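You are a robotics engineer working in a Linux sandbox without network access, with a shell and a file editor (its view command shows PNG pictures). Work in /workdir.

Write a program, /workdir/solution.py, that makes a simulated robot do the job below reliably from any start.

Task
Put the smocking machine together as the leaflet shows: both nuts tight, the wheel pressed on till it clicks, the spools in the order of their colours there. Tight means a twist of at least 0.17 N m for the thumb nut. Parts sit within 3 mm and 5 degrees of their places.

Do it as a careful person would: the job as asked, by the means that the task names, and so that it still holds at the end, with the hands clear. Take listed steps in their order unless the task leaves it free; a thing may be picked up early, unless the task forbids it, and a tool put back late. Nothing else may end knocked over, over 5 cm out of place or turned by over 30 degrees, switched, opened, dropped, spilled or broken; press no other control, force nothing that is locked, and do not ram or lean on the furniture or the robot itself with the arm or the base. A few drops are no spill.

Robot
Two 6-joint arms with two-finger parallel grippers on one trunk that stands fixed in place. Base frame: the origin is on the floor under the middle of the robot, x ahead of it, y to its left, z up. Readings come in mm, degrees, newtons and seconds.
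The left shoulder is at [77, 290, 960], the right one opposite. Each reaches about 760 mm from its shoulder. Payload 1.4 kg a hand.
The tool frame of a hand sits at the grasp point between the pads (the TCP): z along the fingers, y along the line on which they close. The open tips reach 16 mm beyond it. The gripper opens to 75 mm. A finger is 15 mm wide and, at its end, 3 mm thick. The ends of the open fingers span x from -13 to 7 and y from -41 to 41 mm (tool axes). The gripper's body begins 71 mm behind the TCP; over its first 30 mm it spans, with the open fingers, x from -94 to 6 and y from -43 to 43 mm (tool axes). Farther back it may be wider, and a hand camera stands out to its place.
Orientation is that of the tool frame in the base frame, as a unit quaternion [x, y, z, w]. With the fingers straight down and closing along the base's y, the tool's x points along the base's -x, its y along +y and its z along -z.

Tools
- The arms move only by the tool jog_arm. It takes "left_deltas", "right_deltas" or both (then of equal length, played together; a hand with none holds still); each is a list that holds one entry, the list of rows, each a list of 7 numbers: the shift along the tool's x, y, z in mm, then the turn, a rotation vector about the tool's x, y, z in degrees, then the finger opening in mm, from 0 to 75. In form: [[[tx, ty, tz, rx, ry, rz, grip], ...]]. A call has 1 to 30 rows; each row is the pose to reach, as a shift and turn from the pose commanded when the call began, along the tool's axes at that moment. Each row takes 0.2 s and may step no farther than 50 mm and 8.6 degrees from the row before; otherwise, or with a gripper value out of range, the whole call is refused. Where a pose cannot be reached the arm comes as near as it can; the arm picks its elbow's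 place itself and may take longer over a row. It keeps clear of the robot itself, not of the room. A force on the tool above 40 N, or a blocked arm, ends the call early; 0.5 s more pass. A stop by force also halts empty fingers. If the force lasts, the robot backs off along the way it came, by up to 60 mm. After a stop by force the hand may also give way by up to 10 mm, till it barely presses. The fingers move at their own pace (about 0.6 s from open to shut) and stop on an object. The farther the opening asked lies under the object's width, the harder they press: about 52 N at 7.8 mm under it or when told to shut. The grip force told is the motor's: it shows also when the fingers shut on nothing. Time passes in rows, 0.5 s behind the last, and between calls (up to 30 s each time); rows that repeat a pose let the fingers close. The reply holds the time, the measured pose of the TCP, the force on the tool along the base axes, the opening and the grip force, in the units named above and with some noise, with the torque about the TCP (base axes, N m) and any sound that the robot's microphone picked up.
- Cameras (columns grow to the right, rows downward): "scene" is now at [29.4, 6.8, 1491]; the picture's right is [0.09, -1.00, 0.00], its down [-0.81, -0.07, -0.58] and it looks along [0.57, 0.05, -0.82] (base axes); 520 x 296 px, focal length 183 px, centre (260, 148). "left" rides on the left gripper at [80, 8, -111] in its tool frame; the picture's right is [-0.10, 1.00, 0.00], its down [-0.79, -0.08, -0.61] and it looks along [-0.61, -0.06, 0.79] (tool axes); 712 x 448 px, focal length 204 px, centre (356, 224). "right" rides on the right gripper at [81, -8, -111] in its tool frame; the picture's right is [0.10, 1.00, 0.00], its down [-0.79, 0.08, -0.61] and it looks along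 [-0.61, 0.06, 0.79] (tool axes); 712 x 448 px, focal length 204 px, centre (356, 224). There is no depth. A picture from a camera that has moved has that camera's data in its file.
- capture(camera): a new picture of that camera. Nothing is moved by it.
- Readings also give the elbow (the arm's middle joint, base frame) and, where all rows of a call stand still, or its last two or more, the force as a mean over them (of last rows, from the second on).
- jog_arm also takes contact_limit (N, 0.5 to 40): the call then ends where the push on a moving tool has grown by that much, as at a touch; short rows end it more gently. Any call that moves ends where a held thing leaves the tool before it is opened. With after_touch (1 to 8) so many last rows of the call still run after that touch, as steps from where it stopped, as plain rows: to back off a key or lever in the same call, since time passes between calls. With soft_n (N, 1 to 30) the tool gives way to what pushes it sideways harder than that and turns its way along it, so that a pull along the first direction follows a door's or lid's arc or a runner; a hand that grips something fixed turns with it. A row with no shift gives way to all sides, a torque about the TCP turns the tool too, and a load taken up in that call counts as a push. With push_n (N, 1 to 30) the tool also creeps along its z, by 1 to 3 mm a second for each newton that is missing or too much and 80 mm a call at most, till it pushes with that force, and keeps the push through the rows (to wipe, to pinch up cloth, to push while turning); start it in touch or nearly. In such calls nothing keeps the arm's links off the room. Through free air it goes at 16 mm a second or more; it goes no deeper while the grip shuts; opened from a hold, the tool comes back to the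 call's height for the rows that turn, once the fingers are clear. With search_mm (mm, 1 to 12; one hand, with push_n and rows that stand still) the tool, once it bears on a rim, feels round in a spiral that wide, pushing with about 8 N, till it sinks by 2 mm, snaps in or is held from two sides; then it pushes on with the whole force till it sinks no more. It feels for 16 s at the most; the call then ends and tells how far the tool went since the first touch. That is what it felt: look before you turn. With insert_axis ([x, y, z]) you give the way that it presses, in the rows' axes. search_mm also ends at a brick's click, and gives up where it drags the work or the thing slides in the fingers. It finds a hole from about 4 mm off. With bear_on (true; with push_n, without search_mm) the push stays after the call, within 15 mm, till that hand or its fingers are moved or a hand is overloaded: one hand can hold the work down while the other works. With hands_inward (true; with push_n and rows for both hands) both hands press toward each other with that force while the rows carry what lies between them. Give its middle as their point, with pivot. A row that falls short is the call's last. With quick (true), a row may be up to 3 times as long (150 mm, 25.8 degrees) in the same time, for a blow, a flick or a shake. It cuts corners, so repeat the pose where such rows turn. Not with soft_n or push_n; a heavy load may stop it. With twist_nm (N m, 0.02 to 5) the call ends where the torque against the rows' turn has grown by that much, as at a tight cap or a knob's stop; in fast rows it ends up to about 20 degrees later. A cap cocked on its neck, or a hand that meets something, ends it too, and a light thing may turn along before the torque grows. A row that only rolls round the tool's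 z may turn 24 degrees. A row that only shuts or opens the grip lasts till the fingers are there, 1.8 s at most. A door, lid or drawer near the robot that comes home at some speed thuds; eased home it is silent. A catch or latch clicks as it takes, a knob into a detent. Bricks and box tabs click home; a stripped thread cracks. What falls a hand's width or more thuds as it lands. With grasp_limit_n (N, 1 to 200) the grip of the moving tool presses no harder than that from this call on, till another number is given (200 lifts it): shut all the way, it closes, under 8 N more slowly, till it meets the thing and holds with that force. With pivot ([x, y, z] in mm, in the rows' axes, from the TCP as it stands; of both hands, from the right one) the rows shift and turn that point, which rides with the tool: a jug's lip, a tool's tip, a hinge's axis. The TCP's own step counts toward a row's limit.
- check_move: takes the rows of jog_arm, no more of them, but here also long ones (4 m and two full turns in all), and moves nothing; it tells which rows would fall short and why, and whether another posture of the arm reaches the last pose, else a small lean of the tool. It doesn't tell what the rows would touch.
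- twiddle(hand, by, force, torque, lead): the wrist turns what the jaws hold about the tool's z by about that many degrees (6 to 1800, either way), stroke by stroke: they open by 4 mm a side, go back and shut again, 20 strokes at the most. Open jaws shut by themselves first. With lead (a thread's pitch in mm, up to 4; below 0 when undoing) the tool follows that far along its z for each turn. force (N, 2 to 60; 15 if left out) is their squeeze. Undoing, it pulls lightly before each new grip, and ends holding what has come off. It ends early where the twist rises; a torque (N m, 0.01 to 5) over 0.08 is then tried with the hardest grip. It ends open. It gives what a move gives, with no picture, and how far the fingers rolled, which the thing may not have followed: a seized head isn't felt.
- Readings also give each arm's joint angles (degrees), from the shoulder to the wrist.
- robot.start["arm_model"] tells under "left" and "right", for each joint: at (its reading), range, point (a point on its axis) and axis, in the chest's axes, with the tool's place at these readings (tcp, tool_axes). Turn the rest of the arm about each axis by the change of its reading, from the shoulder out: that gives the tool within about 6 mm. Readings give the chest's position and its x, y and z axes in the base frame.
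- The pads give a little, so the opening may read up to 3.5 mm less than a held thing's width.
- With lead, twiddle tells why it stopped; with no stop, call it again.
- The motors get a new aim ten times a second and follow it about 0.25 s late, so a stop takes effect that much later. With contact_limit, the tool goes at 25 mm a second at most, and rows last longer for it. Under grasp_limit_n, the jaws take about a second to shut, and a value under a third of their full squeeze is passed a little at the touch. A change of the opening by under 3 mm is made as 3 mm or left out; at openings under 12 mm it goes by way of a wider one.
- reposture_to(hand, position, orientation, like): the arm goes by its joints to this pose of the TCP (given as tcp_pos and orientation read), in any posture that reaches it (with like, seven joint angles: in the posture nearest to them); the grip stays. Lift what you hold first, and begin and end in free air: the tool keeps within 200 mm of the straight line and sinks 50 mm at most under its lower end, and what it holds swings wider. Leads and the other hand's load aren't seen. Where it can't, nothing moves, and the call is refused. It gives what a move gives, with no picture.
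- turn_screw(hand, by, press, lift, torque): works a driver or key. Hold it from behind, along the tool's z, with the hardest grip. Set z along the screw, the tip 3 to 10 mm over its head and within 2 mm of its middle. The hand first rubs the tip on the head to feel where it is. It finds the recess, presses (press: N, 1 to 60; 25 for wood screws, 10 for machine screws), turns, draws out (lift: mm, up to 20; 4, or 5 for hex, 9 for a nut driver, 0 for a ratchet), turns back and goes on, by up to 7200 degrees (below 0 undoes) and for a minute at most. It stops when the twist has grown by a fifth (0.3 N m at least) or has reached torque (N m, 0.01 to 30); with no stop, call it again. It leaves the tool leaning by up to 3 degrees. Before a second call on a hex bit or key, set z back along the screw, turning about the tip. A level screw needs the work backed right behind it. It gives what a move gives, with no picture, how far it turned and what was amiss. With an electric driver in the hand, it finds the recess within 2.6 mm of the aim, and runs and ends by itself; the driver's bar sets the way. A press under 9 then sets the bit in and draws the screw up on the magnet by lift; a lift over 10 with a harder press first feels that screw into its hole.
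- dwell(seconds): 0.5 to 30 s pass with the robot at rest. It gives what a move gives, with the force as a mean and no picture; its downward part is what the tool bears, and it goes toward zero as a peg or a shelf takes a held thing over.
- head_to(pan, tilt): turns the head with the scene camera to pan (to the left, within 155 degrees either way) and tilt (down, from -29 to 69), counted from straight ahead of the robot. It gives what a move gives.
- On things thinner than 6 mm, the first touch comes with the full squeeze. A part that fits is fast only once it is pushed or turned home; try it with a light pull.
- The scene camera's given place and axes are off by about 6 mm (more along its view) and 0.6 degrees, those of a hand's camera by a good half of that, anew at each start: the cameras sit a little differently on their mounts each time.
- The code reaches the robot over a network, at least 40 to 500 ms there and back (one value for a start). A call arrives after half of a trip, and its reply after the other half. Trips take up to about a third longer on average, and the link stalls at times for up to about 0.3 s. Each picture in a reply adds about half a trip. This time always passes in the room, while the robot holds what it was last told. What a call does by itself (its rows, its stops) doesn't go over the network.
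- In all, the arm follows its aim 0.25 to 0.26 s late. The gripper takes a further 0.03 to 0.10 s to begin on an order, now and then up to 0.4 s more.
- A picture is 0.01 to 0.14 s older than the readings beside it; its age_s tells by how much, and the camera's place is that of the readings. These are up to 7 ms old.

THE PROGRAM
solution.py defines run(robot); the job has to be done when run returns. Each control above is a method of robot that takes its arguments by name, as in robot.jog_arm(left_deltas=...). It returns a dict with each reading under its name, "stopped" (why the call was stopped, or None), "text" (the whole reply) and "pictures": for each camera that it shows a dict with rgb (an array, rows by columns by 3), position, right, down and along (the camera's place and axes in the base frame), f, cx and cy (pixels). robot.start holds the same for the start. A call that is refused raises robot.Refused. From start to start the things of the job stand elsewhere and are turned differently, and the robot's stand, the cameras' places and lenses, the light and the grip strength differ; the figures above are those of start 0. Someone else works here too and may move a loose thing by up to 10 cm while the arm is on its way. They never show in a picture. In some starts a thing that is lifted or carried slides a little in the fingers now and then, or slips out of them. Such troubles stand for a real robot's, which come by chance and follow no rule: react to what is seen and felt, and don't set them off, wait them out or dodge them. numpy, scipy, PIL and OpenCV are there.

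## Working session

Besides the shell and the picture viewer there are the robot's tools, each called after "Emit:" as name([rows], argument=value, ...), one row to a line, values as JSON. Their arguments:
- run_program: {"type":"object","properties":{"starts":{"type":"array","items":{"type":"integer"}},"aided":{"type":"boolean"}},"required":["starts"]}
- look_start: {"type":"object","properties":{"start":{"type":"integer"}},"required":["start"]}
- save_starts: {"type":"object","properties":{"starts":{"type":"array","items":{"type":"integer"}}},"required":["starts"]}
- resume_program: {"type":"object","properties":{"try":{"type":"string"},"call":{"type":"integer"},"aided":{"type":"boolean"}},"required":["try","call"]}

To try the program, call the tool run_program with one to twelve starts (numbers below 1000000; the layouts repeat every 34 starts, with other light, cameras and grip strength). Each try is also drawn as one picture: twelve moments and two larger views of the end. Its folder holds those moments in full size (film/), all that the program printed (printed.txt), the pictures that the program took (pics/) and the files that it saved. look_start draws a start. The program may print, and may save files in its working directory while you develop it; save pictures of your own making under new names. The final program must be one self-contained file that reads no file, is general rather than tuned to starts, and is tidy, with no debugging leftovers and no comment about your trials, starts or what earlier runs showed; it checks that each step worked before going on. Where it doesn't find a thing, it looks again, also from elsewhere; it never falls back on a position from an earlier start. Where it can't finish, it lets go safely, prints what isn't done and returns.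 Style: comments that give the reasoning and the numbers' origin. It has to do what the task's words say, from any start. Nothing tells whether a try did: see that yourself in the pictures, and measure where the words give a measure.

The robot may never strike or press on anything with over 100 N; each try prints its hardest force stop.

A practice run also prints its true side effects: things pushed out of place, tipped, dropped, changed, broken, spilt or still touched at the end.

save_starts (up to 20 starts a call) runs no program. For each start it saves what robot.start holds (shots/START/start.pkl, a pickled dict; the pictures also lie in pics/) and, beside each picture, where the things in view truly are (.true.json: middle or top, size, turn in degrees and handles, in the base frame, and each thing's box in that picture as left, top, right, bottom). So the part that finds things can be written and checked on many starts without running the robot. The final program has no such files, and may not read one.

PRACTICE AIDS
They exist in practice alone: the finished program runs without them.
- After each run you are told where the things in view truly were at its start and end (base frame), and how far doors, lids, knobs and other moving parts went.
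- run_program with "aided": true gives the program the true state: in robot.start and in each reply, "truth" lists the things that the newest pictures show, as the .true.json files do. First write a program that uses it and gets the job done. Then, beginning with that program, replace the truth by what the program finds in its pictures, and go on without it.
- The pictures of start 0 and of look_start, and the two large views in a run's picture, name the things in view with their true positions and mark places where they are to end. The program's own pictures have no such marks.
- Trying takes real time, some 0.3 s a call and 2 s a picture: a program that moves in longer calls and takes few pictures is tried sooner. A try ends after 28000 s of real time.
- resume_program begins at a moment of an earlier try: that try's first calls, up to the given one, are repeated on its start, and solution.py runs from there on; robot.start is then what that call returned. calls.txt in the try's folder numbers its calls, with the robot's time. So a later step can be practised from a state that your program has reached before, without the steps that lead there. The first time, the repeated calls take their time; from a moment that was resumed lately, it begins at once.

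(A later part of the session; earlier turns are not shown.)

```bash
cd /workdir && cat src/e_view.py src/e_find.py
```

```text
from d_parts import *
# ----------------------------------------------------------------------------
# Pictures, and fitting shapes to their edges
# ----------------------------------------------------------------------------

DIRECTIONS = 12  # bins of edge direction in the maps for coarse searches


def sample(image, uv):
    uv = uv.astype(np.float32)
    return cv2.remap(image, uv[..., 0], uv[..., 1], cv2.INTER_LINEAR, borderMode=cv2.BORDER_REPLICATE)


class View:
    """A picture, its camera's pose (axes: right, down, along) and the (shape, pose) pairs that ride with it."""

    def __init__(self, picture):
        self.rgb = np.asarray(picture["rgb"], np.uint8)
        axes = np.array([picture["right"], picture["down"], picture["along"]], float).T
        self.told = pose(picture["position"], Rotation.from_matrix(axes).as_matrix())
        self.T = self.told.copy()
        self.f = float(picture["f"])
        self.centre = np.array([picture["cx"], picture["cy"]]) - 0.5  # pixel indices count from a pixel's middle
        self.size = np.array(self.rgb.shape[1::-1])
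        self.riders = []
        # Brightness and two colour differences, the latter weighted up since shading hardly changes them.
        # A lens blurs light, not grey values, so edges are located with the camera's gamma undone. The
        # logarithm makes contrasts count alike in light and shade; the 25 keeps the grain of black areas down.
        rgb = self.rgb.astype(np.float32)
        mix = np.float32([[0.3, 1.2, 0.5], [0.5, -1.2, 0.5], [0.2, 0, -1.0]])
        self.light = cv2.GaussianBlur(110 * (rgb / 110) ** 1.8, (0, 0), 0.6) @ mix
        self.tone = np.log(cv2.GaussianBlur(rgb, (0, 0), 0.6) + 25) @ mix
        self.maps = {}

    def project(self, points, T=None):
        """Pixels and depths of points in the base frame, for the camera at T."""
        local = apply(inv(self.T if T is None else T), points)
        return self.centre + self.f * local[..., :2] / np.maximum(local[..., 2:], 1e-3), local[..., 2]

    def rays(self, uv):
        uv = (np.asarray(uv, float) - self.centre) / self.f
        return unit(np.concatenate([uv, np.ones_like(uv[..., :1])], -1) @ self.T[:3, :3].T)

    def on_level(self, uv, z):
        ray = self.rays(uv)
        return self.T[:3, 3] + ray * (z - self.T[2, 3]) / np.minimum(ray[..., 2:], -1e-3)

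    def inside(self, uv, border=3):
        return ((uv >= border) & (uv <= self.size - 1 - border)).all(-1)

    def hidden(self, points, things):
        """Which points are behind the things, or behind what rides with the camera."""
        hidden = np.zeros(len(points), bool)
        for shape, T in list(things) + [(s, self.T @ T) for s, T in self.riders]:
            rest = np.flatnonzero(~hidden)
            back = inv(T)
            hidden[rest] = shape.hides(apply(back, points[rest]), apply(back, self.T[:3, 3]))
        return hidden

    def edges(self, things, others=()):
        """The visible edge points of things (base frame), their tangents, and their lengths in pixels."""
        parts = []
        for shape, T in things:
            point, tangent, length = shape.edges(apply(inv(T), self.T[:3, 3]))
            parts.append(np.c_[apply(T, point), tangent @ T[:3, :3].T, length])
        rows = np.vstack(parts)
        uv, depth = self.project(rows[:, :3])
        pixels = np.linalg.norm(self.project(rows[:, :3] + rows[:, 3:6] * rows[:, 6:])[0] - uv, axis=1)
        # About one point for every 1.5 pixels of edge is all that the picture can tell apart.
        keep = (depth > 20) & self.inside(uv) & (np.diff(np.floor(np.cumsum(pixels.clip(0, 1.5)) / 1.5), prepend=0) > 0)
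        rows, pixels = rows[keep], pixels[keep].clip(1.5, 4)
        keep = ~self.hidden(rows[:, :3], list(things) + list(others))
        return rows[keep, :3], rows[keep, 3:6], pixels[keep]

    def normals(self, points, tangents):
        uv = self.project(points)[0]
        along = unit(self.project(points + tangents * 0.1)[0] - uv)
        return uv, np.stack([-along[..., 1], along[..., 0]], -1)

    def peaks(self, uv, normal, reach):
        """The picture's steps along each normal: offsets to a fraction of a pixel, and strengths from 0 to 1."""
        offsets = np.arange(-reach - 1, reach + 1.01, 0.5)
        line = uv[:, None] + normal[:, None] * offsets[:, None]
        along = normal[:, None, ::-1] * [1, -1]
        profile = sum(sample(self.light, line + along * k) for k in (-1, 0, 1)) / 3
        step = np.linalg.norm(profile[:, 2:] - profile[:, :-2], axis=2)
        left, mid, right = step[:, :-2], step[:, 1:-1], step[:, 2:]
        top = (mid > left) & (mid >= right)
        offset = offsets[2:-2] + 0.25 * top * (right - left) / np.maximum(2 * mid - left - right, 1e-6)
        contrast = mid / (profile[:, 2:-2, 0] + 10)
        return offset, top * contrast ** 2 / (contrast ** 2 + 0.09 ** 2)

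    def edge_maps(self, blur):
        """For each direction, how near a pixel is to an edge that runs so, less what chance gives there."""
        if blur not in self.maps:
            gx, gy = (cv2.Sobel(self.tone, cv2.CV_32F, *d, scale=1 / 8) for d in ((1, 0), (0, 1)))
            xx, xy, yy = (gx * gx).sum(2), (gx * gy).sum(2), (gy * gy).sum(2)
            across = 0.5 * np.arctan2(2 * xy, xx - yy)
            power = xx + yy
            strength = power / (power + 0.03 ** 2 + 1.5 * cv2.GaussianBlur(power, (0, 0), 2))
            maps = []
            for k in range(DIRECTIONS):
                m = strength * np.maximum(np.cos(2 * (across - k * np.pi / DIRECTIONS)), 0) ** 3
                m = cv2.GaussianBlur(m.astype(np.float32), (0, 0), blur) * np.sqrt(1 + blur ** 2)
                maps.append(m - 0.7 * cv2.GaussianBlur(m, (0, 0), 3 * blur + 2))
            self.maps[blur] = np.array(maps, np.float32)
        return self.maps[blur]

    def match(self, points, tangents, weights, blur):
        """Coarse scores of many sets of edge points (last two axes: point, xyz) at once."""
        uv, normal = self.normals(points, tangents)
        k = np.round(np.arctan2(normal[..., 1], normal[..., 0]) * DIRECTIONS / np.pi).astype(int) % DIRECTIONS
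        at = np.round(uv).clip(0, self.size - 1).astype(int)
        return (self.edge_maps(blur)[k, at[..., 1], at[..., 0]] * self.inside(uv)) @ weights


def edge_equations(view, points, tangents, weights, origin, spread):
    """Normal equations for a small move (mm, and degrees about origin) that lays the points on the picture's
    edges, looked for within about `spread` pixels; and the length of edge that is found already."""
    if len(points) == 0:
        return np.zeros((6, 6)), np.zeros(6), 0.0
    uv, normal = view.normals(points, tangents)
    offset, strength = view.peaks(uv, normal, np.ceil(2.5 * spread))
    fit = strength * np.exp(-0.5 * (offset / spread) ** 2)
    best = fit.argmax(1)[:, None]
    miss, fit = np.take_along_axis(offset, best, 1)[:, 0], np.take_along_axis(fit, best, 1)[:, 0]
    depth = view.project(points)[1][:, None]
    slope = np.c_[view.f * normal, -(normal * (uv - view.centre)).sum(1)] / depth @ view.T[:3, :3].T
    J = np.c_[slope, np.radians(np.cross(points - origin, slope))]
    # Errors along an edge go together over some 8 pixels, and are about half the spread.
    w = fit * weights / 8 / (0.5 * spread) ** 2
    return J.T @ (J * w[:, None]), J.T @ (w * miss), float(fit @ weights)


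def belief(shift, turn, R=None):
    """The information matrix of a pose known to these deviations (mm, degrees) along the axes R."""
    axes = np.kron(np.eye(2), np.eye(3) if R is None else R[:3, :3])
    return axes @ np.diag(np.r_[np.ones(3) * shift, np.ones(3) * turn] ** -2.0) @ axes.T


class Fit:
    """A fitted pose, its information matrix, and how many of the pixels of edge in view were found."""

    def __init__(self, T, information, found, visible):
        self.T, self.information, self.found, self.visible = T, information, found, visible
        self.share = found / max(visible, 1.0)


def fit_thing(views, shape, start, prior, information, others=(), spreads=(3, 2, 1.4, 1, 0.8)):
    """The pose of shape that agrees best with the views and with the prior pose."""
    T = start
    for spread in spreads:
        seen = [(v, *v.edges([(shape, T)], others)) for v in views]
        back = inv(T)
        for _ in range(3):
            move = T @ back
            H, g, found = information.copy(), information @ gap(prior, T), 0.0
            for view, points, tangents, weights in seen:
                h, b, f = edge_equations(view, apply(move, points), tangents @ move[:3, :3].T, weights, T[:3, 3], spread)
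                H, g, found = H + h, g + b, found + f
            T = nudge(T, np.linalg.solve(H, g))
    return Fit(T, H, found, sum(s[3].sum() for s in seen))


def fit_camera(sights, start, prior, information, others=(), spreads=(4, 2.5, 1.5, 1, 0.8)):
    """The camera pose that agrees best with the prior pose and with sights: (view, things in it) from one place."""
    T = start
    for spread in spreads:
        for view, _ in sights:
            view.T = T
        seen = [(view, *view.edges(things, others)) for view, things in sights]
        for _ in range(3):
            H, g, found = information.copy(), information @ gap(prior, T), 0.0
            for view, points, tangents, weights in seen:
                view.T = T
                h, b, f = edge_equations(view, points, tangents, weights, T[:3, 3], spread)
                H, g, found = H + h, g - b, found + f
            T = nudge(T, np.linalg.solve(H, g))
    return Fit(T, H, found, sum(s[3].sum() for s in seen))


def distinct(scores, places, apart, count):
    """Indices of the best scores whose places are at least `apart` from each other."""
    scores, chosen = np.array(scores, float), []
    while len(chosen) < count and np.isfinite(scores.max()):
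        chosen.append(int(scores.argmax()))
        scores[np.linalg.norm(places - places[chosen[-1]], axis=1) < apart] = -np.inf
    return chosen


def locate_camera(view, things, prior, information, others=()):
    """Like fit_camera, for a prior of any width: turning the camera makes up for most of any error of its pose,
    so turns are tried first, out to three deviations."""
    view.T = prior
    points, tangents, weights = view.edges(things, others)
    if len(points) == 0:
        return Fit(prior, information, 0.0, 0.0)
    eye = prior[:3, 3]
    variance = np.diag(np.linalg.inv(information))
    doubt = np.sqrt(variance[3:].max() + variance[:3].max() * np.degrees(1 / np.median(np.linalg.norm(points - eye, axis=1))) ** 2)
    if doubt < 0.6:
        return fit_camera([(view, things)], prior, prior, information, others, (3, 2, 1.4, 1, 0.8))
    steps = np.arange(-12, 13.0)
    turns = np.array([w for w in itertools.product(steps, repeat=3) if norm(w) <= min(3 * doubt, 12)])
    some = slice(None, None, len(points) // 300 + 1)
    batches = np.array_split(Rotation.from_rotvec(turns, degrees=True).as_matrix(), len(turns) // 200 + 1)
    scores = np.concatenate([view.match((points[some] - eye) @ R + eye, tangents[some] @ R, weights[some], 3) for R in batches])
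    fits = [fit_camera([(view, things)], nudge(prior, np.r_[0, 0, 0, turns[k]]), prior, information, others, (7, 5, 3, 2, 1.4, 1, 0.8))
            for k in distinct(scores, turns, 2.5, 4)]
    return max(fits, key=lambda fit: fit.found)
from e_view import *
# ----------------------------------------------------------------------------
# Finding parts: patches that stand out from the surface under them, then the kind and pose that explain their edges
# ----------------------------------------------------------------------------

TABLE_TOP = np.array([[-228.0, -590.0], [300.0, 650.0]])  # where parts are looked for: the free part of the table


def paint(labels, view, corners, value):
    """Fills the outline of a convex body into a picture of labels."""
    local = apply(inv(view.T), corners)
    front, behind = local[local[:, 2] >= 5], local[local[:, 2] < 5]
    if len(front):  # what lies behind the camera is cut off
        cuts = [a + (b - a) * (a[2] - 5) / (a[2] - b[2]) for a in front for b in behind]
        local = np.vstack([front] + cuts)
        uv = view.centre + view.f * local[:, :2] / local[:, 2:]
        cv2.fillConvexPoly(labels, cv2.convexHull(np.round(uv).astype(np.int32)), value)


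def surfaces(view, world):
    """For each pixel the number of the bare surface that it should show (1 table, 2 mat, ...), else 0."""
    labels = np.zeros(view.size[::-1], np.uint8)
    paint(labels, view, box_corners((*TABLE_TOP[0] + 2, TABLE), (*TABLE_TOP[1], TABLE)), 1)
    floors = world.floors()
    for number, (solid, T) in enumerate(floors, 2):
        lo, hi = solid.corners.min(0), solid.corners.max(0)
        inset = 5.5 if number == 2 else 1.0  # the mat has a wooden rim
        paint(labels, view, apply(T, solid.corners), 0)
        paint(labels, view, apply(T, box_corners((*lo[:2] + inset, hi[2]), (*hi[:2] - inset, hi[2]))), number)
    for shape, T in world.bodies() + [(s, view.T @ T) for s, T in view.riders]:
        for solid in shape.solids:
            if not any(solid is floor for floor, _ in floors):
                paint(labels, view, apply(T, solid.corners), 0)
    kernel = np.ones((5, 5), np.uint8)
    return np.where(cv2.erode(labels, kernel) == cv2.dilate(labels, kernel), labels, 0)


def oddness(view, world):
    """For each pixel whether it differs from the surface round it: from -1 (no) to 1 (yes), 0 where there is no telling."""
    labels = surfaces(view, world)
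    tone, odd = view.tone * np.float32([1, 2, 2]), np.zeros(labels.shape, np.float32)
    for number in np.unique(labels[labels > 0]):
        mine = labels == number
        usual = np.median(tone[mine], axis=0)
        for limit in (0.3, 0.15):  # wood grain and soft shadows stay under 0.15
            weight = (mine * (0.01 + (np.linalg.norm(tone - usual, axis=2) < limit))).astype(np.float32)
            usual = cv2.blur(tone * weight[..., None], (61, 61)) / (cv2.blur(weight, (61, 61))[..., None] + 1e-6)
        odd[mine] = np.clip((np.linalg.norm(tone - usual, axis=2)[mine] - 0.18) / 0.1, -1, 1)
    return odd


def sharpness(view, points):
    """Pixels per mm at these points; 0 outside the picture."""
    uv, depth = view.project(points)
    return view.inside(uv, 6) * (depth > 20) * view.f / np.linalg.norm(points - view.T[:3, 3], axis=-1)


def patches(views, world):
    """Places where the views agree that something lies that is not known, the plainest first."""
    x, y = np.meshgrid(*[np.arange(lo, hi, 2.0) for lo, hi in TABLE_TOP.T], indexing="ij")
    grid = np.stack([x, y, x], -1)
    grid[..., 2] = world.level(grid) + 4
    bare = world.relief().height(grid, 0) < grid[..., 2]
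    total, weights = 0, 0
    for view in views:
        view.odd = oddness(view, world)
        uv = view.project(grid)[0]
        weight = bare * sharpness(view, grid).clip(0, 1.5) ** 3
        total = total + weight * sample(np.maximum(view.odd, 0), uv)
        weights = weights + weight * sample(np.abs(view.odd), uv)
    mean = cv2.GaussianBlur(total, (0, 0), 2.5) / (cv2.GaussianBlur(weights, (0, 0), 2.5) + 0.05)
    mean *= cv2.GaussianBlur(np.float32(bare), (0, 0), 2.5)
    patches.map = mean  # DEV
    peaks = (mean == cv2.dilate(mean, np.ones((5, 5)))) & (mean > 0.4)
    _, _, stats, middles = cv2.connectedComponentsWithStats(np.uint8(mean > 0.5))
    for column, row in middles[1:][stats[1:, cv2.CC_STAT_AREA] > 150]:  # a long part's peak may be far from its middle
        peaks[int(row), int(column)] = True
    return grid[peaks][distinct(mean[peaks], grid[peaks], 11, 30)] if peaks.any() else []


def best_views(views, point, others, count):
    """The views that show the surroundings of a point largest and least hidden."""
    near = point + box_corners((-9, -9, 0), (9, 9, 10))
    worth = np.array([(sharpness(v, near).clip(0, 1.3) * ~v.hidden(near, others)).mean() for v in views])
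    return [views[k] for k in np.argsort(-worth)[:count] if worth[k] > max(0.3, 0.4 * worth.max())]


def close_up(view, spot, radius):
    """What lies round a spot, redrawn at one pixel a mm as if the camera looked straight at it."""
    eye = view.T[:3, 3]
    R = swing(view.T[:3, 2], spot - eye) @ view.T[:3, :3]
    u, v = np.meshgrid(*[np.arange(-radius, radius) + 0.5] * 2)
    uv = view.project(spot + u[..., None] * R[:, 0] + v[..., None] * R[:, 1])[0]
    rgb = cv2.GaussianBlur(view.rgb, (0, 0), 0.35 * view.f / view.project(spot)[1])
    near = View(dict(rgb=sample(rgb, uv), position=eye, right=R[:, 0], down=R[:, 1], along=R[:, 2], f=norm(spot - eye), cx=radius, cy=radius))
    near.riders = [(shape, inv(near.T) @ view.T @ T) for shape, T in view.riders]
    near.odd = sample(view.odd, uv) * view.inside(uv)
    return near


def postures(kind, spot, world):
    """The ways in which a part may lie at a spot, as (pose, leaning). Next to a step it may lean on that, tipped
    over one of its own edges."""
    ways = circle(0 * Z, Z, 1.0, 24)[0]
    levels = world.level(spot + ways * 24)
    uphill, found = unit((levels - levels.mean()) @ ways), []
    for rest in kind.rests:
        period = 0 if kind.round and abs(rest[2, 2]) > 0.9 else 180 if len(kind.flips) > 1 else 360
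        reach = np.linalg.norm((kind.corners @ rest.T)[:, :2], axis=1).max()
        for yaw in np.linspace(0, period, int(np.radians(period) * reach / 4.5) + 1, endpoint=False):
            R = rot(Z, yaw)
            found += [(kind.resting(R @ rest, *spot[:2], level), False) for level in np.unique(levels)]
            for side, lean in itertools.product((R @ X, -R @ X, R @ Y, -R @ Y) if period else [uphill], (14, 30, 44)):
                if side @ uphill > 0.3:
                    found.append((kind.resting(rot(np.cross(side, Z), lean) @ R @ rest, *spot[:2], levels.min()), True))
    return found


def silhouette(view, shape, T):
    mask = np.zeros(view.size[::-1], np.uint8)
    for solid in shape.solids:
        paint(mask, view, apply(T, solid.corners), 1)
    return mask


def best_shift(views, kind, T, reach=16):
    """The score of the level shift of the pose T that agrees best with close-ups, and the shifted pose."""
    shifts = np.zeros(((reach + 1) ** 2, 3))
    shifts[:, :2], score = np.mgrid[-reach:reach + 1:2, -reach:reach + 1:2].reshape(2, -1).T, 0
    for view in views:
        points, tangents, weights = view.edges([(kind.shape, T)])
        uv, normal = view.normals(points, tangents)
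        k = np.round(np.arctan2(normal[:, 1], normal[:, 0]) * DIRECTIONS / np.pi).astype(int) % DIRECTIONS
        moves = view.project(T[:3, 3] + shifts)[0] - view.project(T[:3, 3])[0]
        at = np.round(uv + moves[:, None]).clip(0, view.size - 1).astype(int)
        score = score + (view.edge_maps(1.4)[k, at[..., 1], at[..., 0]] - 0.07) @ weights
        covered = cv2.matchTemplate(np.pad(view.odd, reach), np.float32(silhouette(view, kind.shape, T)), cv2.TM_CCORR)
        score = score + 0.02 * sample(covered, moves[None] + reach)[0]
    return score.max(), shifted(T, shifts[score.argmax()])


def resting_belief(leaning, doubt):
    """What is known of a part's pose before it is looked at: lying flat fixes its height and tilt."""
    return belief((doubt, doubt, 1.5 if leaning else 0.15), (6, 6, 2 * doubt) if leaning else (0.4, 0.4, 2 * doubt))


class Offer:
    """One explanation of a patch. Its score counts the pixels of edge that are found, less a third for each that
    should be, and a twentieth for each pixel of its area that stands out."""

    def __init__(self, views, kind, T, leaning, others):
        fit = fit_thing(views, kind.shape, T, T, resting_belief(leaning, 4), others, (3, 2, 1.3, 0.9))
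        masks = [silhouette(view, kind.shape, fit.T) > 0 for view in views]
        covered = sum(view.odd[mask].sum() for view, mask in zip(views, masks))
        self.kind, self.T, self.leaning, self.share = kind, fit.T, leaning, fit.share
        self.odd = covered / max(sum(mask.sum() for mask in masks), 1)
        self.score = (fit.found - fit.visible / 3 + covered / 20) / len(views) * (0.9 if leaning else 1)

    def rests(self, world, relief):
        """Whether a part can lie so: it touches what is under it, and is not inside anything but a thin peg."""
        cloud = apply(self.T, self.kind.cloud)
        above = cloud[:, 2] - relief.height(cloud, 0)
        if self.leaning:
            return (above < -2).mean() < 0.04 and (cloud[:, 2] - relief.height(cloud, 2))[cloud[:, 2] > cloud[:, 2].min() + 4].min() < 3
        return (above < -2).mean() < 0.08 and np.abs(world.level(self.T[:3, 3] + box_corners((-3, -3, 0), (3, 3, 0))) - cloud[:, 2].min()).min() < 1.5


def explain(views, world, spot, kinds):
    """What may lie at a spot, the best offer first."""
    others, relief = world.bodies(), world.relief()
    radius = int(max(np.linalg.norm(kind.corners, axis=1).max() for kind in kinds)) + 26
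    views = [close_up(view, spot, radius) for view in best_views(views, spot, others, 4)]
    if not views:
        return []
    others = [(shape, T) for shape, T in others if any(norm(apply(T, s.middle) - spot) < s.radius + 120 for s in shape.solids)]
    guesses = [(*best_shift(views[:3], kind, T), kind, leaning) for kind in kinds for T, leaning in postures(kind, spot, world)]
    guesses.sort(key=lambda guess: -guess[0])
    offers = [Offer(views, kind, T, leaning, others) for kind, leaning in itertools.product(kinds, (False, True))
              for score, T, *_ in [g for g in guesses if g[2] is kind and g[3] == leaning][:5] if score > max(0, 0.55 * guesses[0][0])]
    return sorted((offer for offer in offers if offer.rests(world, relief)), key=lambda offer: -offer.score)


def shade(view, points):
    """The logarithm of the red, green and blue at these points; the 8 keeps the grain of dark areas down."""
    return np.log(sample(view.rgb, view.project(points)[0][None])[0] + 8.0)


def thread_colour(views, world, spool):
    """The colour of a spool's thread. It is taken against the grey mat, since each camera has its own cast."""
    round_it = circle(0 * Z, Z, 1.0, 36)[0]
    normals = np.tile(round_it, (5, 1)) @ spool.T[:3, :3].T
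    points = apply(spool.T, np.vstack([round_it * 11.2 + Z * z for z in (-8, -4, 0, 4, 8)]))
    colours = []
    for view in views:
        facing = (normals * unit(view.T[:3, 3] - points)).sum(1) * sharpness(view, points) > 0.25
        seen = points[facing & ~view.hidden(points, world.bodies())]
        mat = view.rgb[surfaces(view, world) == 2] if len(seen) else []
        if len(mat) > 1000:
            colours.append(shade(view, seen) - np.log(np.median(mat, axis=0) + 8))
    return np.median(np.vstack(colours), axis=0) if colours else None


def place_lost(views, world):
    """Gives the lost parts their places, as far as the views show them. A part that is found hides its own patch
    and edges from the search for the next."""
    def accept(offer):
        thing = next((t for t in world.things if t.lost and t.kind is offer.kind), None)
        if thing and offer.rests(world, world.relief()):
            others = world.bodies()
            thing.T = fit_thing(best_views(views, offer.T[:3, 3], others, 4), thing.kind.shape, offer.T, offer.T,
                                resting_belief(offer.leaning, 1.5), others, (1.5, 1, 0.8)).T
            thing.lost, thing.leaning = False, offer.leaning
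            found.append(thing)
            trace("found", thing.kind.name, thing.T[:3, 3], offer.leaning, "%d %.2f %.2f" % (offer.score, offer.share, offer.odd))  # DEV

    found = []
    for least_score in (70, 45):  # true parts score 55 to 175, shadows and the board's corners under 45
        doubtful = []
        for spot in patches(views, world) if any(t.lost for t in world.things) else []:
            kinds = [kind for kind in PARTS if any(t.lost and t.kind is kind for t in world.things)]
            if kinds and not any(norm((spot - t.T[:3, 3])[:2]) < 40 and np.linalg.norm((apply(t.T, t.kind.cloud) - spot)[:, :2], axis=1).min() < 5 for t in found):
                for offer in explain(views, world, spot, kinds)[:1]:
                    if offer.score > 70 and offer.share > 0.6 and offer.odd > 0.5:
                        accept(offer)
                    elif offer.score > least_score and offer.share > 0.5 and offer.odd > -0.1:
                        doubtful.append(offer)
        for offer in sorted(doubtful, key=lambda offer: -offer.score):
            accept(offer)
    for thing in found:
        if thing.kind is SPOOL:
            thing.colour = thread_colour(views, world, thing)
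```

```bash
cd /workdir && cat src/f_hand.py src/g_arm.py src/h_board.py src/h_leaflet.py
```

```text
from e_find import *
from b_joints import *
# ----------------------------------------------------------------------------
# The hand's own shape, in the tool frame, as one hand's camera shows the other hand
# ----------------------------------------------------------------------------

FULL_OPENING = 75.0
TIP, TIP_FRONT, TIP_REAR = 16.0, 7.5, -4.0
# A finger is a wedge. For each level z: its front and rear edge (x), and its inner and outer face (y, from the pad).
FINGER = [(TIP, TIP_FRONT, TIP_REAR, 0, 2.5), (-14, 8, -35, 0.5, 7), (-36, 8.5, -62, 2, 16), (-52, 9, -90, 2.5, 22),
          (-70, 9, -90, 2.5, 22)]
# The two outlines of a finger that its own camera sees against the table.
FINGER_OUTLINES = [[(7.78, 1.89, 14.13), (8.03, 6.86, -14.26), (8.35, 12.25, -28), (8.67, 21.7, -51.6)],
                   [(-2.83, -0.12, 15), (-17.12, -0.04, 0), (-34.77, 1.15, -20)], [(-2.83, 0.3, 16.13), (-2.83, 1.5, 16.13)]]


def finger_solids(opening, sides=(1, -1), fatter=0.0):
    return [Solid([(x, side * (opening / 2 + y), z + fatter) for z, front, rear, inner, outer in levels
                   for x in (front + fatter, rear - fatter) for y in (inner - fatter, outer + fatter)])
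            for side in sides for levels in zip(FINGER, FINGER[1:])]


def body_solids():
    return [Solid(box_corners((-94, -50, -85), (8, 50, -60))), Solid(box_corners((-76, -32, -200), (-12, 32, -85)))]


def hand_screen(opening):
    """What the hand hides from its camera, with a rim for the picture's blur."""
    shape = Shape()
    shape.solids = finger_solids(opening, fatter=0.7) + body_solids()
    return shape


def finger_outlines(opening):
    shape = Shape()
    for side, outline in itertools.product((1, -1), FINGER_OUTLINES):
        corners = (np.array(outline) + Y * opening / 2) * [1, side, 1]
        for a, b in zip(corners, corners[1:]):
            shape.line(a, b)
    return shape


class HandCloud:
    """Points on the hand for clearance checks: dense on the fingertips, which work within a millimetre or two
    of other things, and sparse on the rest, which keeps well away."""

    def __init__(self):
        tip, *root = finger_solids(0, (1,))
        housing = apply(pose((80, 0, -110), rot(Y, -37.5)), box_corners((-23, -32, -26), (23, 32, 2)))
        strut = box_corners((-12, -16, -130), (75, 16, -118))
        rest = body_solids() + [Solid(housing), Solid(strut)]
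        self.fine = tip.cloud(2.5), np.vstack([s.cloud(7.0) for s in root]), np.vstack([s.cloud(12.0) for s in rest])
        self.rough = tip.corners, np.vstack([s.corners for s in root]), np.vstack([s.corners for s in rest])

    def points(self, opening, rough=False):
        tip, root, rest = self.rough if rough else self.fine
        return [np.vstack([p + Y * opening / 2, (p + Y * opening / 2) * [1, -1, 1]]) for p in (tip, root)] + [rest]

    def clearance(self, relief, T, opening, rough=False, wider=0):
        """Spare height of the hand at one pose or many; 0 is the least that is worked with. A rough check takes
        the corners only: quick, and right wherever it finds no room."""
        margins = ((1, 1.0), (3, 3.0), (8, 6.0))  # sideways and below: for the tips, the fingers' roots, the rest
        return np.min([relief.clearance(apply(T, points), beside + wider) - below
                       for points, (beside, below) in zip(self.points(opening, rough), margins)], axis=0)


HAND_CLOUD = HandCloud()
from f_hand import *
# ----------------------------------------------------------------------------
# An arm that learns its own errors from its camera and allows for its joints' softness and friction
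# ----------------------------------------------------------------------------

# Measured on the arm, joint by joint. A link trails its motor's reading by the backlash (degrees, with a scatter) and by
# a share FLEX of the motor's own lag. In all, friction holds it some degrees behind its command, and a load bends it
# away at so many N m for each degree.
BACKLASH = np.array([0.07, 0.0, 0.0, 0.02, 0.07, 0.04])
BACKLASH_SCATTER = np.array([0.07, 0.04, 0.05, 0.1, 0.1, 0.1])
FLEX = np.array([0.28, 0.28, 0.2, 0.04, 0.04, 0.04])
FRICTION = np.array([0.14, 0.36, 0.24, 0.52, 0.5, 0.54])
STIFFNESS = np.array([5.0, 5.0, 5.4, 0.68, 0.18, 0.175])
# How far off the readings may be before any picture: the joints' zeros (degrees), the shoulder's place against the
# board and the fingers' against the wrist (mm and degrees each). They cover the "some millimetres and 2 to 6 degrees"
# of the robot's description and the error of the scene camera that finds the board.
DOUBT = np.r_[0.5, 1.2, 0.8, 3.5, 1.5, 3.5, 18, 14, 7, 0.5, 1.2, 1.0, 1, 1, 1.5, 0.3, 0.3, 0.3, BACKLASH_SCATTER]
# What is allowed for when a picture does not fit: the board may have been pushed, or the posture is a new one.
JOLT = np.r_[np.full(6, 0.4), 5, 5, 2, 0, 0, 0.5, np.zeros(12)]
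ZEROS, STAND, FINGERS, SLACK = (slice(k, k + 6) for k in range(0, 24, 6))


class Trouble(Exception):
    """A step did not go as it should; the caller looks again and tries anew."""


class Arm:
    def __init__(self, robot, name):
        self.robot, self.name, self.side = robot, name, 1 if name == "left" else -1
        self.site, self.world = np.eye(4), None
        self.error, self.covariance = np.zeros(24), np.diag(DOUBT ** 2)
        self.read(robot.start)
        self.q, self.play = self.motors.copy(), np.zeros(6)  # the links' angles, and the backlash that is taken up
        self.aim, self.opening = self.q.copy(), FULL_OPENING  # what is commanded
        self.mount = inv(forward(self.side, self.q)) @ View(robot.start["pictures"][name]).told
        self.thing = self.grasp = None  # what is held, and its pose in the tool frame
        self.load = 0.0  # N of its weight that the arm bears
        self.droop = np.zeros(6)  # by how much the command must lead each joint, friction and load apart

    def read(self, reply):
        """Joint readings come in tenths of a degree, which is 0.8 mm at the tool; the tool's reading sharpens them."""
        q = np.delete(np.array(reply[self.name + "_joint angles"], float), 2)
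        told = pose(reply[self.name + "_tcp_pos"], Rotation.from_quat(reply[self.name + "_orientation"]).as_matrix())
        J, W = jacobian(self.side, q), belief(0.1, 0.07)
        self.motors = q + np.linalg.solve(J.T @ W @ J + np.eye(6) / 0.04 ** 2, J.T @ W @ gap(told, forward(self.side, q)))
        self.width = reply[self.name + "_gripper_width"]
        self.force = np.array(reply.get(self.name + "_mean force", reply[self.name + "_force"]), float)
        self.moment = np.array(reply[self.name + "_moment"], float)

    # Where the hand truly is

    def frames(self, error):
        at = pose(shoulder(self.side))
        return nudge(self.site @ at, error[STAND]) @ inv(at), nudge(np.eye(4), error[FINGERS])

    def tool(self, q=None, error=None):
        """The tool's true pose in the board's frame at the joint angles q."""
        q, error = self.q if q is None else q, self.error if error is None else error
        stand, fingers = self.frames(error)
        return stand @ forward(self.side, q + error[ZEROS] + error[SLACK]) @ fingers

    def joints(self, T):
        """The joint angles at which the tool truly is at T (one pose or many)."""
        stand, fingers = self.frames(self.error)
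        q = backward(self.side, inv(stand) @ T @ inv(fingers))
        return q - self.error[ZEROS] - self.error[SLACK]

    def camera_slopes(self, error):
        camera = self.tool(error=error) @ self.mount
        return camera, np.array([gap(self.tool(error=error + 0.01 * e) @ self.mount, camera) / 0.01 for e in np.eye(24)]).T

    def picture(self):
        view = View(self.robot.capture(camera=self.name)["pictures"][self.name])
        view.riders = [(hand_screen(self.width), inv(self.mount))]
        return view

    def look(self):
        """Takes a picture, locates its camera by the board, and learns from that (an iterated Kalman filter)."""
        view = self.picture()
        prior, J = self.camera_slopes(self.error)
        unmodelled = belief(0.15, 0.04)
        others = [t.body for t in self.world.things if not t.landmark and not t.held]
        if self.thing:
            others.append((self.thing.kind.shape, self.tool() @ self.grasp))
        tries = []
        for covariance in (self.covariance, self.covariance + np.diag(JOLT ** 2)):
            information = np.linalg.inv(J @ covariance @ J.T + np.linalg.inv(unmodelled))
            tries.append((locate_camera(view, self.world.landmarks(), prior, information, others), information, covariance))
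            if tries[0][0].share > 0.72:
                break
        fit, information, covariance = tries[-1] if tries[-1][0].share > 1.1 * tries[0][0].share else tries[0]
        view.located = fit.share > 0.5 and fit.found > 200
        if view.located:
            H = fit.information - information
            H -= H @ np.linalg.solve(H + unmodelled, H)
            error, known = self.error, np.linalg.inv(covariance)
            for _ in range(2):
                camera, J = self.camera_slopes(error)
                error = error + np.linalg.solve(known + J.T @ H @ J, J.T @ H @ gap(fit.T, camera) + known @ (self.error - error))
            self.error, self.covariance = error, np.linalg.inv(known + J.T @ H @ J)
        view.T = fit.T if view.located else prior
        trace("look", self.name, "%.2f %d" % (fit.share, fit.found), gap(fit.T, prior))  # DEV
        return view

    def find_mount(self):
        """The camera may sit several millimetres off its given place, most along its view. The fingers' outlines at
        three openings tell where it is."""
        sights = []
        for opening in (FULL_OPENING, 50.0, 25.0):
            self.set_fingers(opening)
            view = self.picture()
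            view.riders = []
            sights.append((view, [(finger_outlines(self.width), np.eye(4))]))
        information = belief((2.5, 2.5, 6), 0.35, self.mount)
        starts = [self.mount @ pose(shift) for shift in itertools.product((-3, 3), (0,), (-9, 0, 9))]
        fit = max((fit_camera(sights, T, self.mount, information, spreads=(6, 4, 2.5, 1.5, 1, 0.8)) for T in starts), key=lambda f: f.found)
        trace("mount", self.name, "%.2f" % fit.share, gap(fit.T, self.mount))  # DEV
        if fit.share < 0.6:
            raise Trouble("the %s camera does not show its fingers clearly" % self.name)
        self.mount = fit.T

    # Moving

    def slopes(self, q, at=0 * Z):
        """The Jacobian in the board's axes for the point `at` of the tool frame."""
        return np.kron(np.eye(2), self.site[:3, :3]) @ jacobian(self.side, q, forward(self.side, q)[:3, :3] @ at)

    def give(self, q, force, torque=0 * Z, at=0 * Z):
        """How far the command must lie beyond the joints q for the tool to exert this force (N) and torque (N m)."""
        return self.slopes(q, at).T @ np.r_[np.degrees(force) / 1000, torque] / STIFFNESS

    def neutral(self, q):
        """The command under which the joints would rest at q if they had no friction."""
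        return q + self.droop + self.give(q, Z * self.load)

    def rows(self, aims, opening):
        back = inv(forward(self.side, self.aim))
        steps = [back @ forward(self.side, aim) for aim in aims]
        return {self.name + "_deltas": [[np.r_[T[:3, 3], rotvec(T), opening].tolist() for T in steps]]}

    def moved(self, reply, aim):
        """Takes note of a call that commanded `aim` last. Returns why it fell short, if it did."""
        before = self.motors
        self.read(reply)
        why = reply["stopped"] or next((str(v) for k, v in reply.items() if k.startswith(self.name + " hand out of reach")), None)
        self.aim = np.array(self.motors if why else aim)  # after a stop the robot commands the pose that it has got to
        self.play = np.clip(self.play + self.motors - before, -BACKLASH, BACKLASH)
        self.q = self.motors - self.play - FLEX * (self.aim - self.droop - self.motors)
        # What the pictures told of the backlash's scatter fades as the joints move.
        kept = np.r_[np.ones(18), 0.9 * np.exp(-np.abs(self.motors - before) / 0.5)]
        self.error = self.error * kept
        self.covariance = self.covariance * np.outer(kept, kept) + np.diag((1 - kept ** 2) * DOUBT ** 2)
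        return why

    def send(self, aims, opening=None, **options):
        """One call that commands these joint angles row by row. Returns the reply; a stop or shortfall is Trouble."""
        self.opening = self.opening if opening is None else float(opening)
        reply = self.robot.jog_arm(**self.rows(aims, self.opening), **options)
        why = self.moved(reply, aims[-1])
        if why:
            raise Trouble("the %s arm stopped: %s" % (self.name, why))
        return reply

    def commands(self, path):
        """Commands that make the joints follow the path: each leads its joint by its friction. Also returns how
        far each joint goes on its last way."""
        held, aims, run = self.q.copy(), [], np.zeros(6)
        for q in path:
            moving = (np.abs(q - held) > 0.15 * FRICTION) | ((q - held) * run > 0)
            step = np.where(moving, q - held, 0)
            run = np.where(step * run < 0, step, run + step)
            held = held + step
            aims.append(self.neutral(held) + FRICTION * np.sign(run))
        return aims, run

    def follow(self, path, pace=40.0, opening=None):
        """Goes along a path of joint angles, easing in and out, at `pace` mm a row at most. Returns how far each
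        joint went on its last way."""
        path = np.vstack([self.q, path])
        poses = [forward(self.side, q) for q in path]
        steps = np.array([gap(b, a) for a, b in zip(poses, poses[1:])])
        length = np.maximum(np.linalg.norm(steps[:, :3], axis=1), np.linalg.norm(steps[:, 3:], axis=1) * 40 / 6) / pace
        length = np.r_[0, np.cumsum(length + 1e-6)]
        ends = np.linspace(0, length[-1], int(length[-1] / 17) + 2)
        for start, end in zip(ends, ends[1:]):
            count = int(1.5 * (end - start)) + 3
            t = np.arange(1, count + 1) / count
            along = start + (end - start) * t * t * (3 - 2 * t)
            aims, run = self.commands(np.array([np.interp(along, length, joint) for joint in path.T]).T)
            self.send(aims + aims[-1:], opening)
        return run

    def line(self, T):
        """Joint angles along the straight way from here to the pose T."""
        start = self.tool()
        step = gap(T, start)
        count = int(max(norm(step[:3]) / 4, norm(step[3:]) / 2)) + 1
        path = self.joints(np.array([nudge(start, step * k / count) for k in range(1, count + 1)]))
        if spare(path).min() < min(0, spare(self.q)) - 3:
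            raise Trouble("the %s arm does not reach there" % self.name)
        return path

    def slide(self, T, pace=8.0, opening=None):
        self.follow(self.line(T), pace, opening)

    def nearly(self, T, at, slack=0.4):
        """Joint angles that bring the tool's point `at` exactly where the pose T has it. The wrist's joints stick
        and then jump by some 0.4 degrees, so they stay as they are if they are that near; the others make up for it."""
        q = self.joints(T)
        q[3:] = np.where(np.abs(q - self.q) < slack, self.q, q)[3:]
        for _ in range(2):
            q[:3] += np.linalg.solve(self.slopes(q, at)[:3, :3], apply(T, at) - apply(self.tool(q), at))
        return q

    def steer(self, T, at=TIP_MIDDLE):
        self.follow([self.nearly(T, at)], 4.0)

    def set_fingers(self, opening, **options):
        self.send([self.aim] * 3, opening, **options)

    # Travelling

    def raised(self, q, height):
        """Joint angles on the way straight up from q, as far as the joints allow."""
        poses = np.array([shifted(self.tool(q), Z * h) for h in np.linspace(0, height, int(height / 8) + 2)])
        path = self.joints(poses)
        path[:, 1] -= 0.5 * np.maximum(JOINT_RANGE[2, 0] - path[:, 2], 0)  # a bent elbow lowers the hand
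        path = path.clip(*JOINT_RANGE.T)
        path[0] = q
        return path

    def room(self, relief, path, opening, wider):
        """The least spare height of the hand, and of what it holds, along a path."""
        poses = np.array([self.tool(q) for q in path])
        room = HAND_CLOUD.clearance(relief, poses, opening, wider=wider).min()
        if self.thing:
            room = min(room, relief.clearance(apply(poses @ self.grasp, self.thing.kind.cloud), wider).min())
        return room

    def travel(self, goal, opening=None):
        """Goes up, across and down to the joint angles `goal`, no higher than it takes to pass well over all
        things: a part that slips out then does not fall far."""
        relief, widest = self.world.relief(), max(self.opening, opening or 0) if not self.thing else self.width
        low, high = (self.tool(q)[2, 3] for q in (self.q, goal))
        for level in min(low, high) + np.arange(0, 300, 12):
            up, down = self.raised(self.q, max(level - low, 0)), self.raised(goal, max(level - high, 0))[::-1]
            across = np.linspace(up[-1], down[0], int(np.abs(down[0] - up[-1]).max() / 1.2) + 2)
            if self.room(relief, across, widest, 12) > 10:
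                break
        else:
            raise Trouble("the %s arm finds no free way" % self.name)
        run = self.follow(np.vstack([up, across, down]), 24.0 if self.thing else 40.0, opening)
        # A joint that has run on in free air trails its command by its friction; the rest is scatter, and droop.
        more = self.aim - self.neutral(self.q) - FRICTION * np.sign(run)
        self.droop += np.where(np.abs(run) > 2 * FRICTION + 0.5, 0.15 * more.clip(-1, 1), 0)
        trace("travel", more, np.sign(run), self.force)  # DEV
from g_arm import *
# ----------------------------------------------------------------------------
# Finding the board
# ----------------------------------------------------------------------------


def find_board(view):
    """The board's pose in the robot's base frame from a scene picture, or None. Its green base is the greenest
    patch of that size at table height in front of the robot; the board's edges then give the exact place."""
    x, y = np.meshgrid(np.arange(200, 850, 4.0), np.arange(-600, 600, 4.0), indexing="ij")
    uv = view.project(np.stack([x, y, np.full_like(x, BASE)], -1))[0]
    green = np.clip(-sample(view.tone, uv)[..., 1], 0, 0.3) * view.inside(uv)
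    inner, outer = cv2.blur(green, (50, 35)), cv2.blur(green, (70, 55))
    best = np.unravel_index((1.5 * inner - outer).argmax(), x.shape)
    guess, board = pose((x[best], y[best], 0)), board_shape()
    information = belief((25, 25, 0.1), (0.01, 0.01, 10))
    fits = [fit_thing([view], board, guess @ pose(R=rot(Z, yaw)), guess, information, spreads=(3, 2, 1.4, 1)) for yaw in (0, -7, 7, -14, 14)]
    fit = max(fits, key=lambda f: f.found)
    trace("board", fit.T[:3, 3], rotvec(fit.T), "%.2f" % fit.share)  # DEV
    return fit.T if fit.share > 0.3 else None
from h_board import *
# ----------------------------------------------------------------------------
# The leaflet
# ----------------------------------------------------------------------------

LEAFLET = leaflet_shape()
DRAWN_THREADS = np.linspace((-63.7, 43.3), (-8.1, 25.5), 5)


def find_leaflet(view):
    """The leaflet's pose from a picture that shows all of it somewhere behind the board, or None."""
    poses = np.array([pose((x, y, TABLE), rot(Z, yaw)) for yaw in range(-36, 37, 3) for x in range(140, 380, 5) for y in range(-350, 300, 5)])
    points, tangents = LEAFLET.rows[::6, :3], LEAFLET.rows[::6, 3:6]
    scores = np.concatenate([view.match(apply(T, points), tangents @ T[:, :3, :3].swapaxes(1, 2), LEAFLET.rows[::6, 6], 1.5)
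                             for T in np.array_split(poses, 50)])
    fits = [fit_thing([view], LEAFLET, poses[k], poses[k], belief((10, 10, 2), (0.5, 0.5, 3)), spreads=(2, 1.4, 1, 0.8))
            for k in distinct(scores, poses[:, :3, 3], 12, 4)]
    fit = max(fits, key=lambda f: f.found)
    trace("leaflet", fit.T[:3, 3], rotvec(fit.T), "%.2f" % fit.share)  # DEV
    return fit.T if fit.share > 0.5 else None


def drawn_colours(view):
    """The threads' colours in the leaflet's drawing of the finished machine, from the left, against its paper."""
    spread = np.mgrid[-2:2.1:0.5, -2:2.1:0.5].reshape(2, -1).T
    paper = np.median(shade(view, apply(view.leaflet, on_leaflet(spread * 3 + (-70, 70)))), axis=0)
    return np.array([np.median(shade(view, apply(view.leaflet, on_leaflet(spread + place))), axis=0) - paper for place in DRAWN_THREADS])
```

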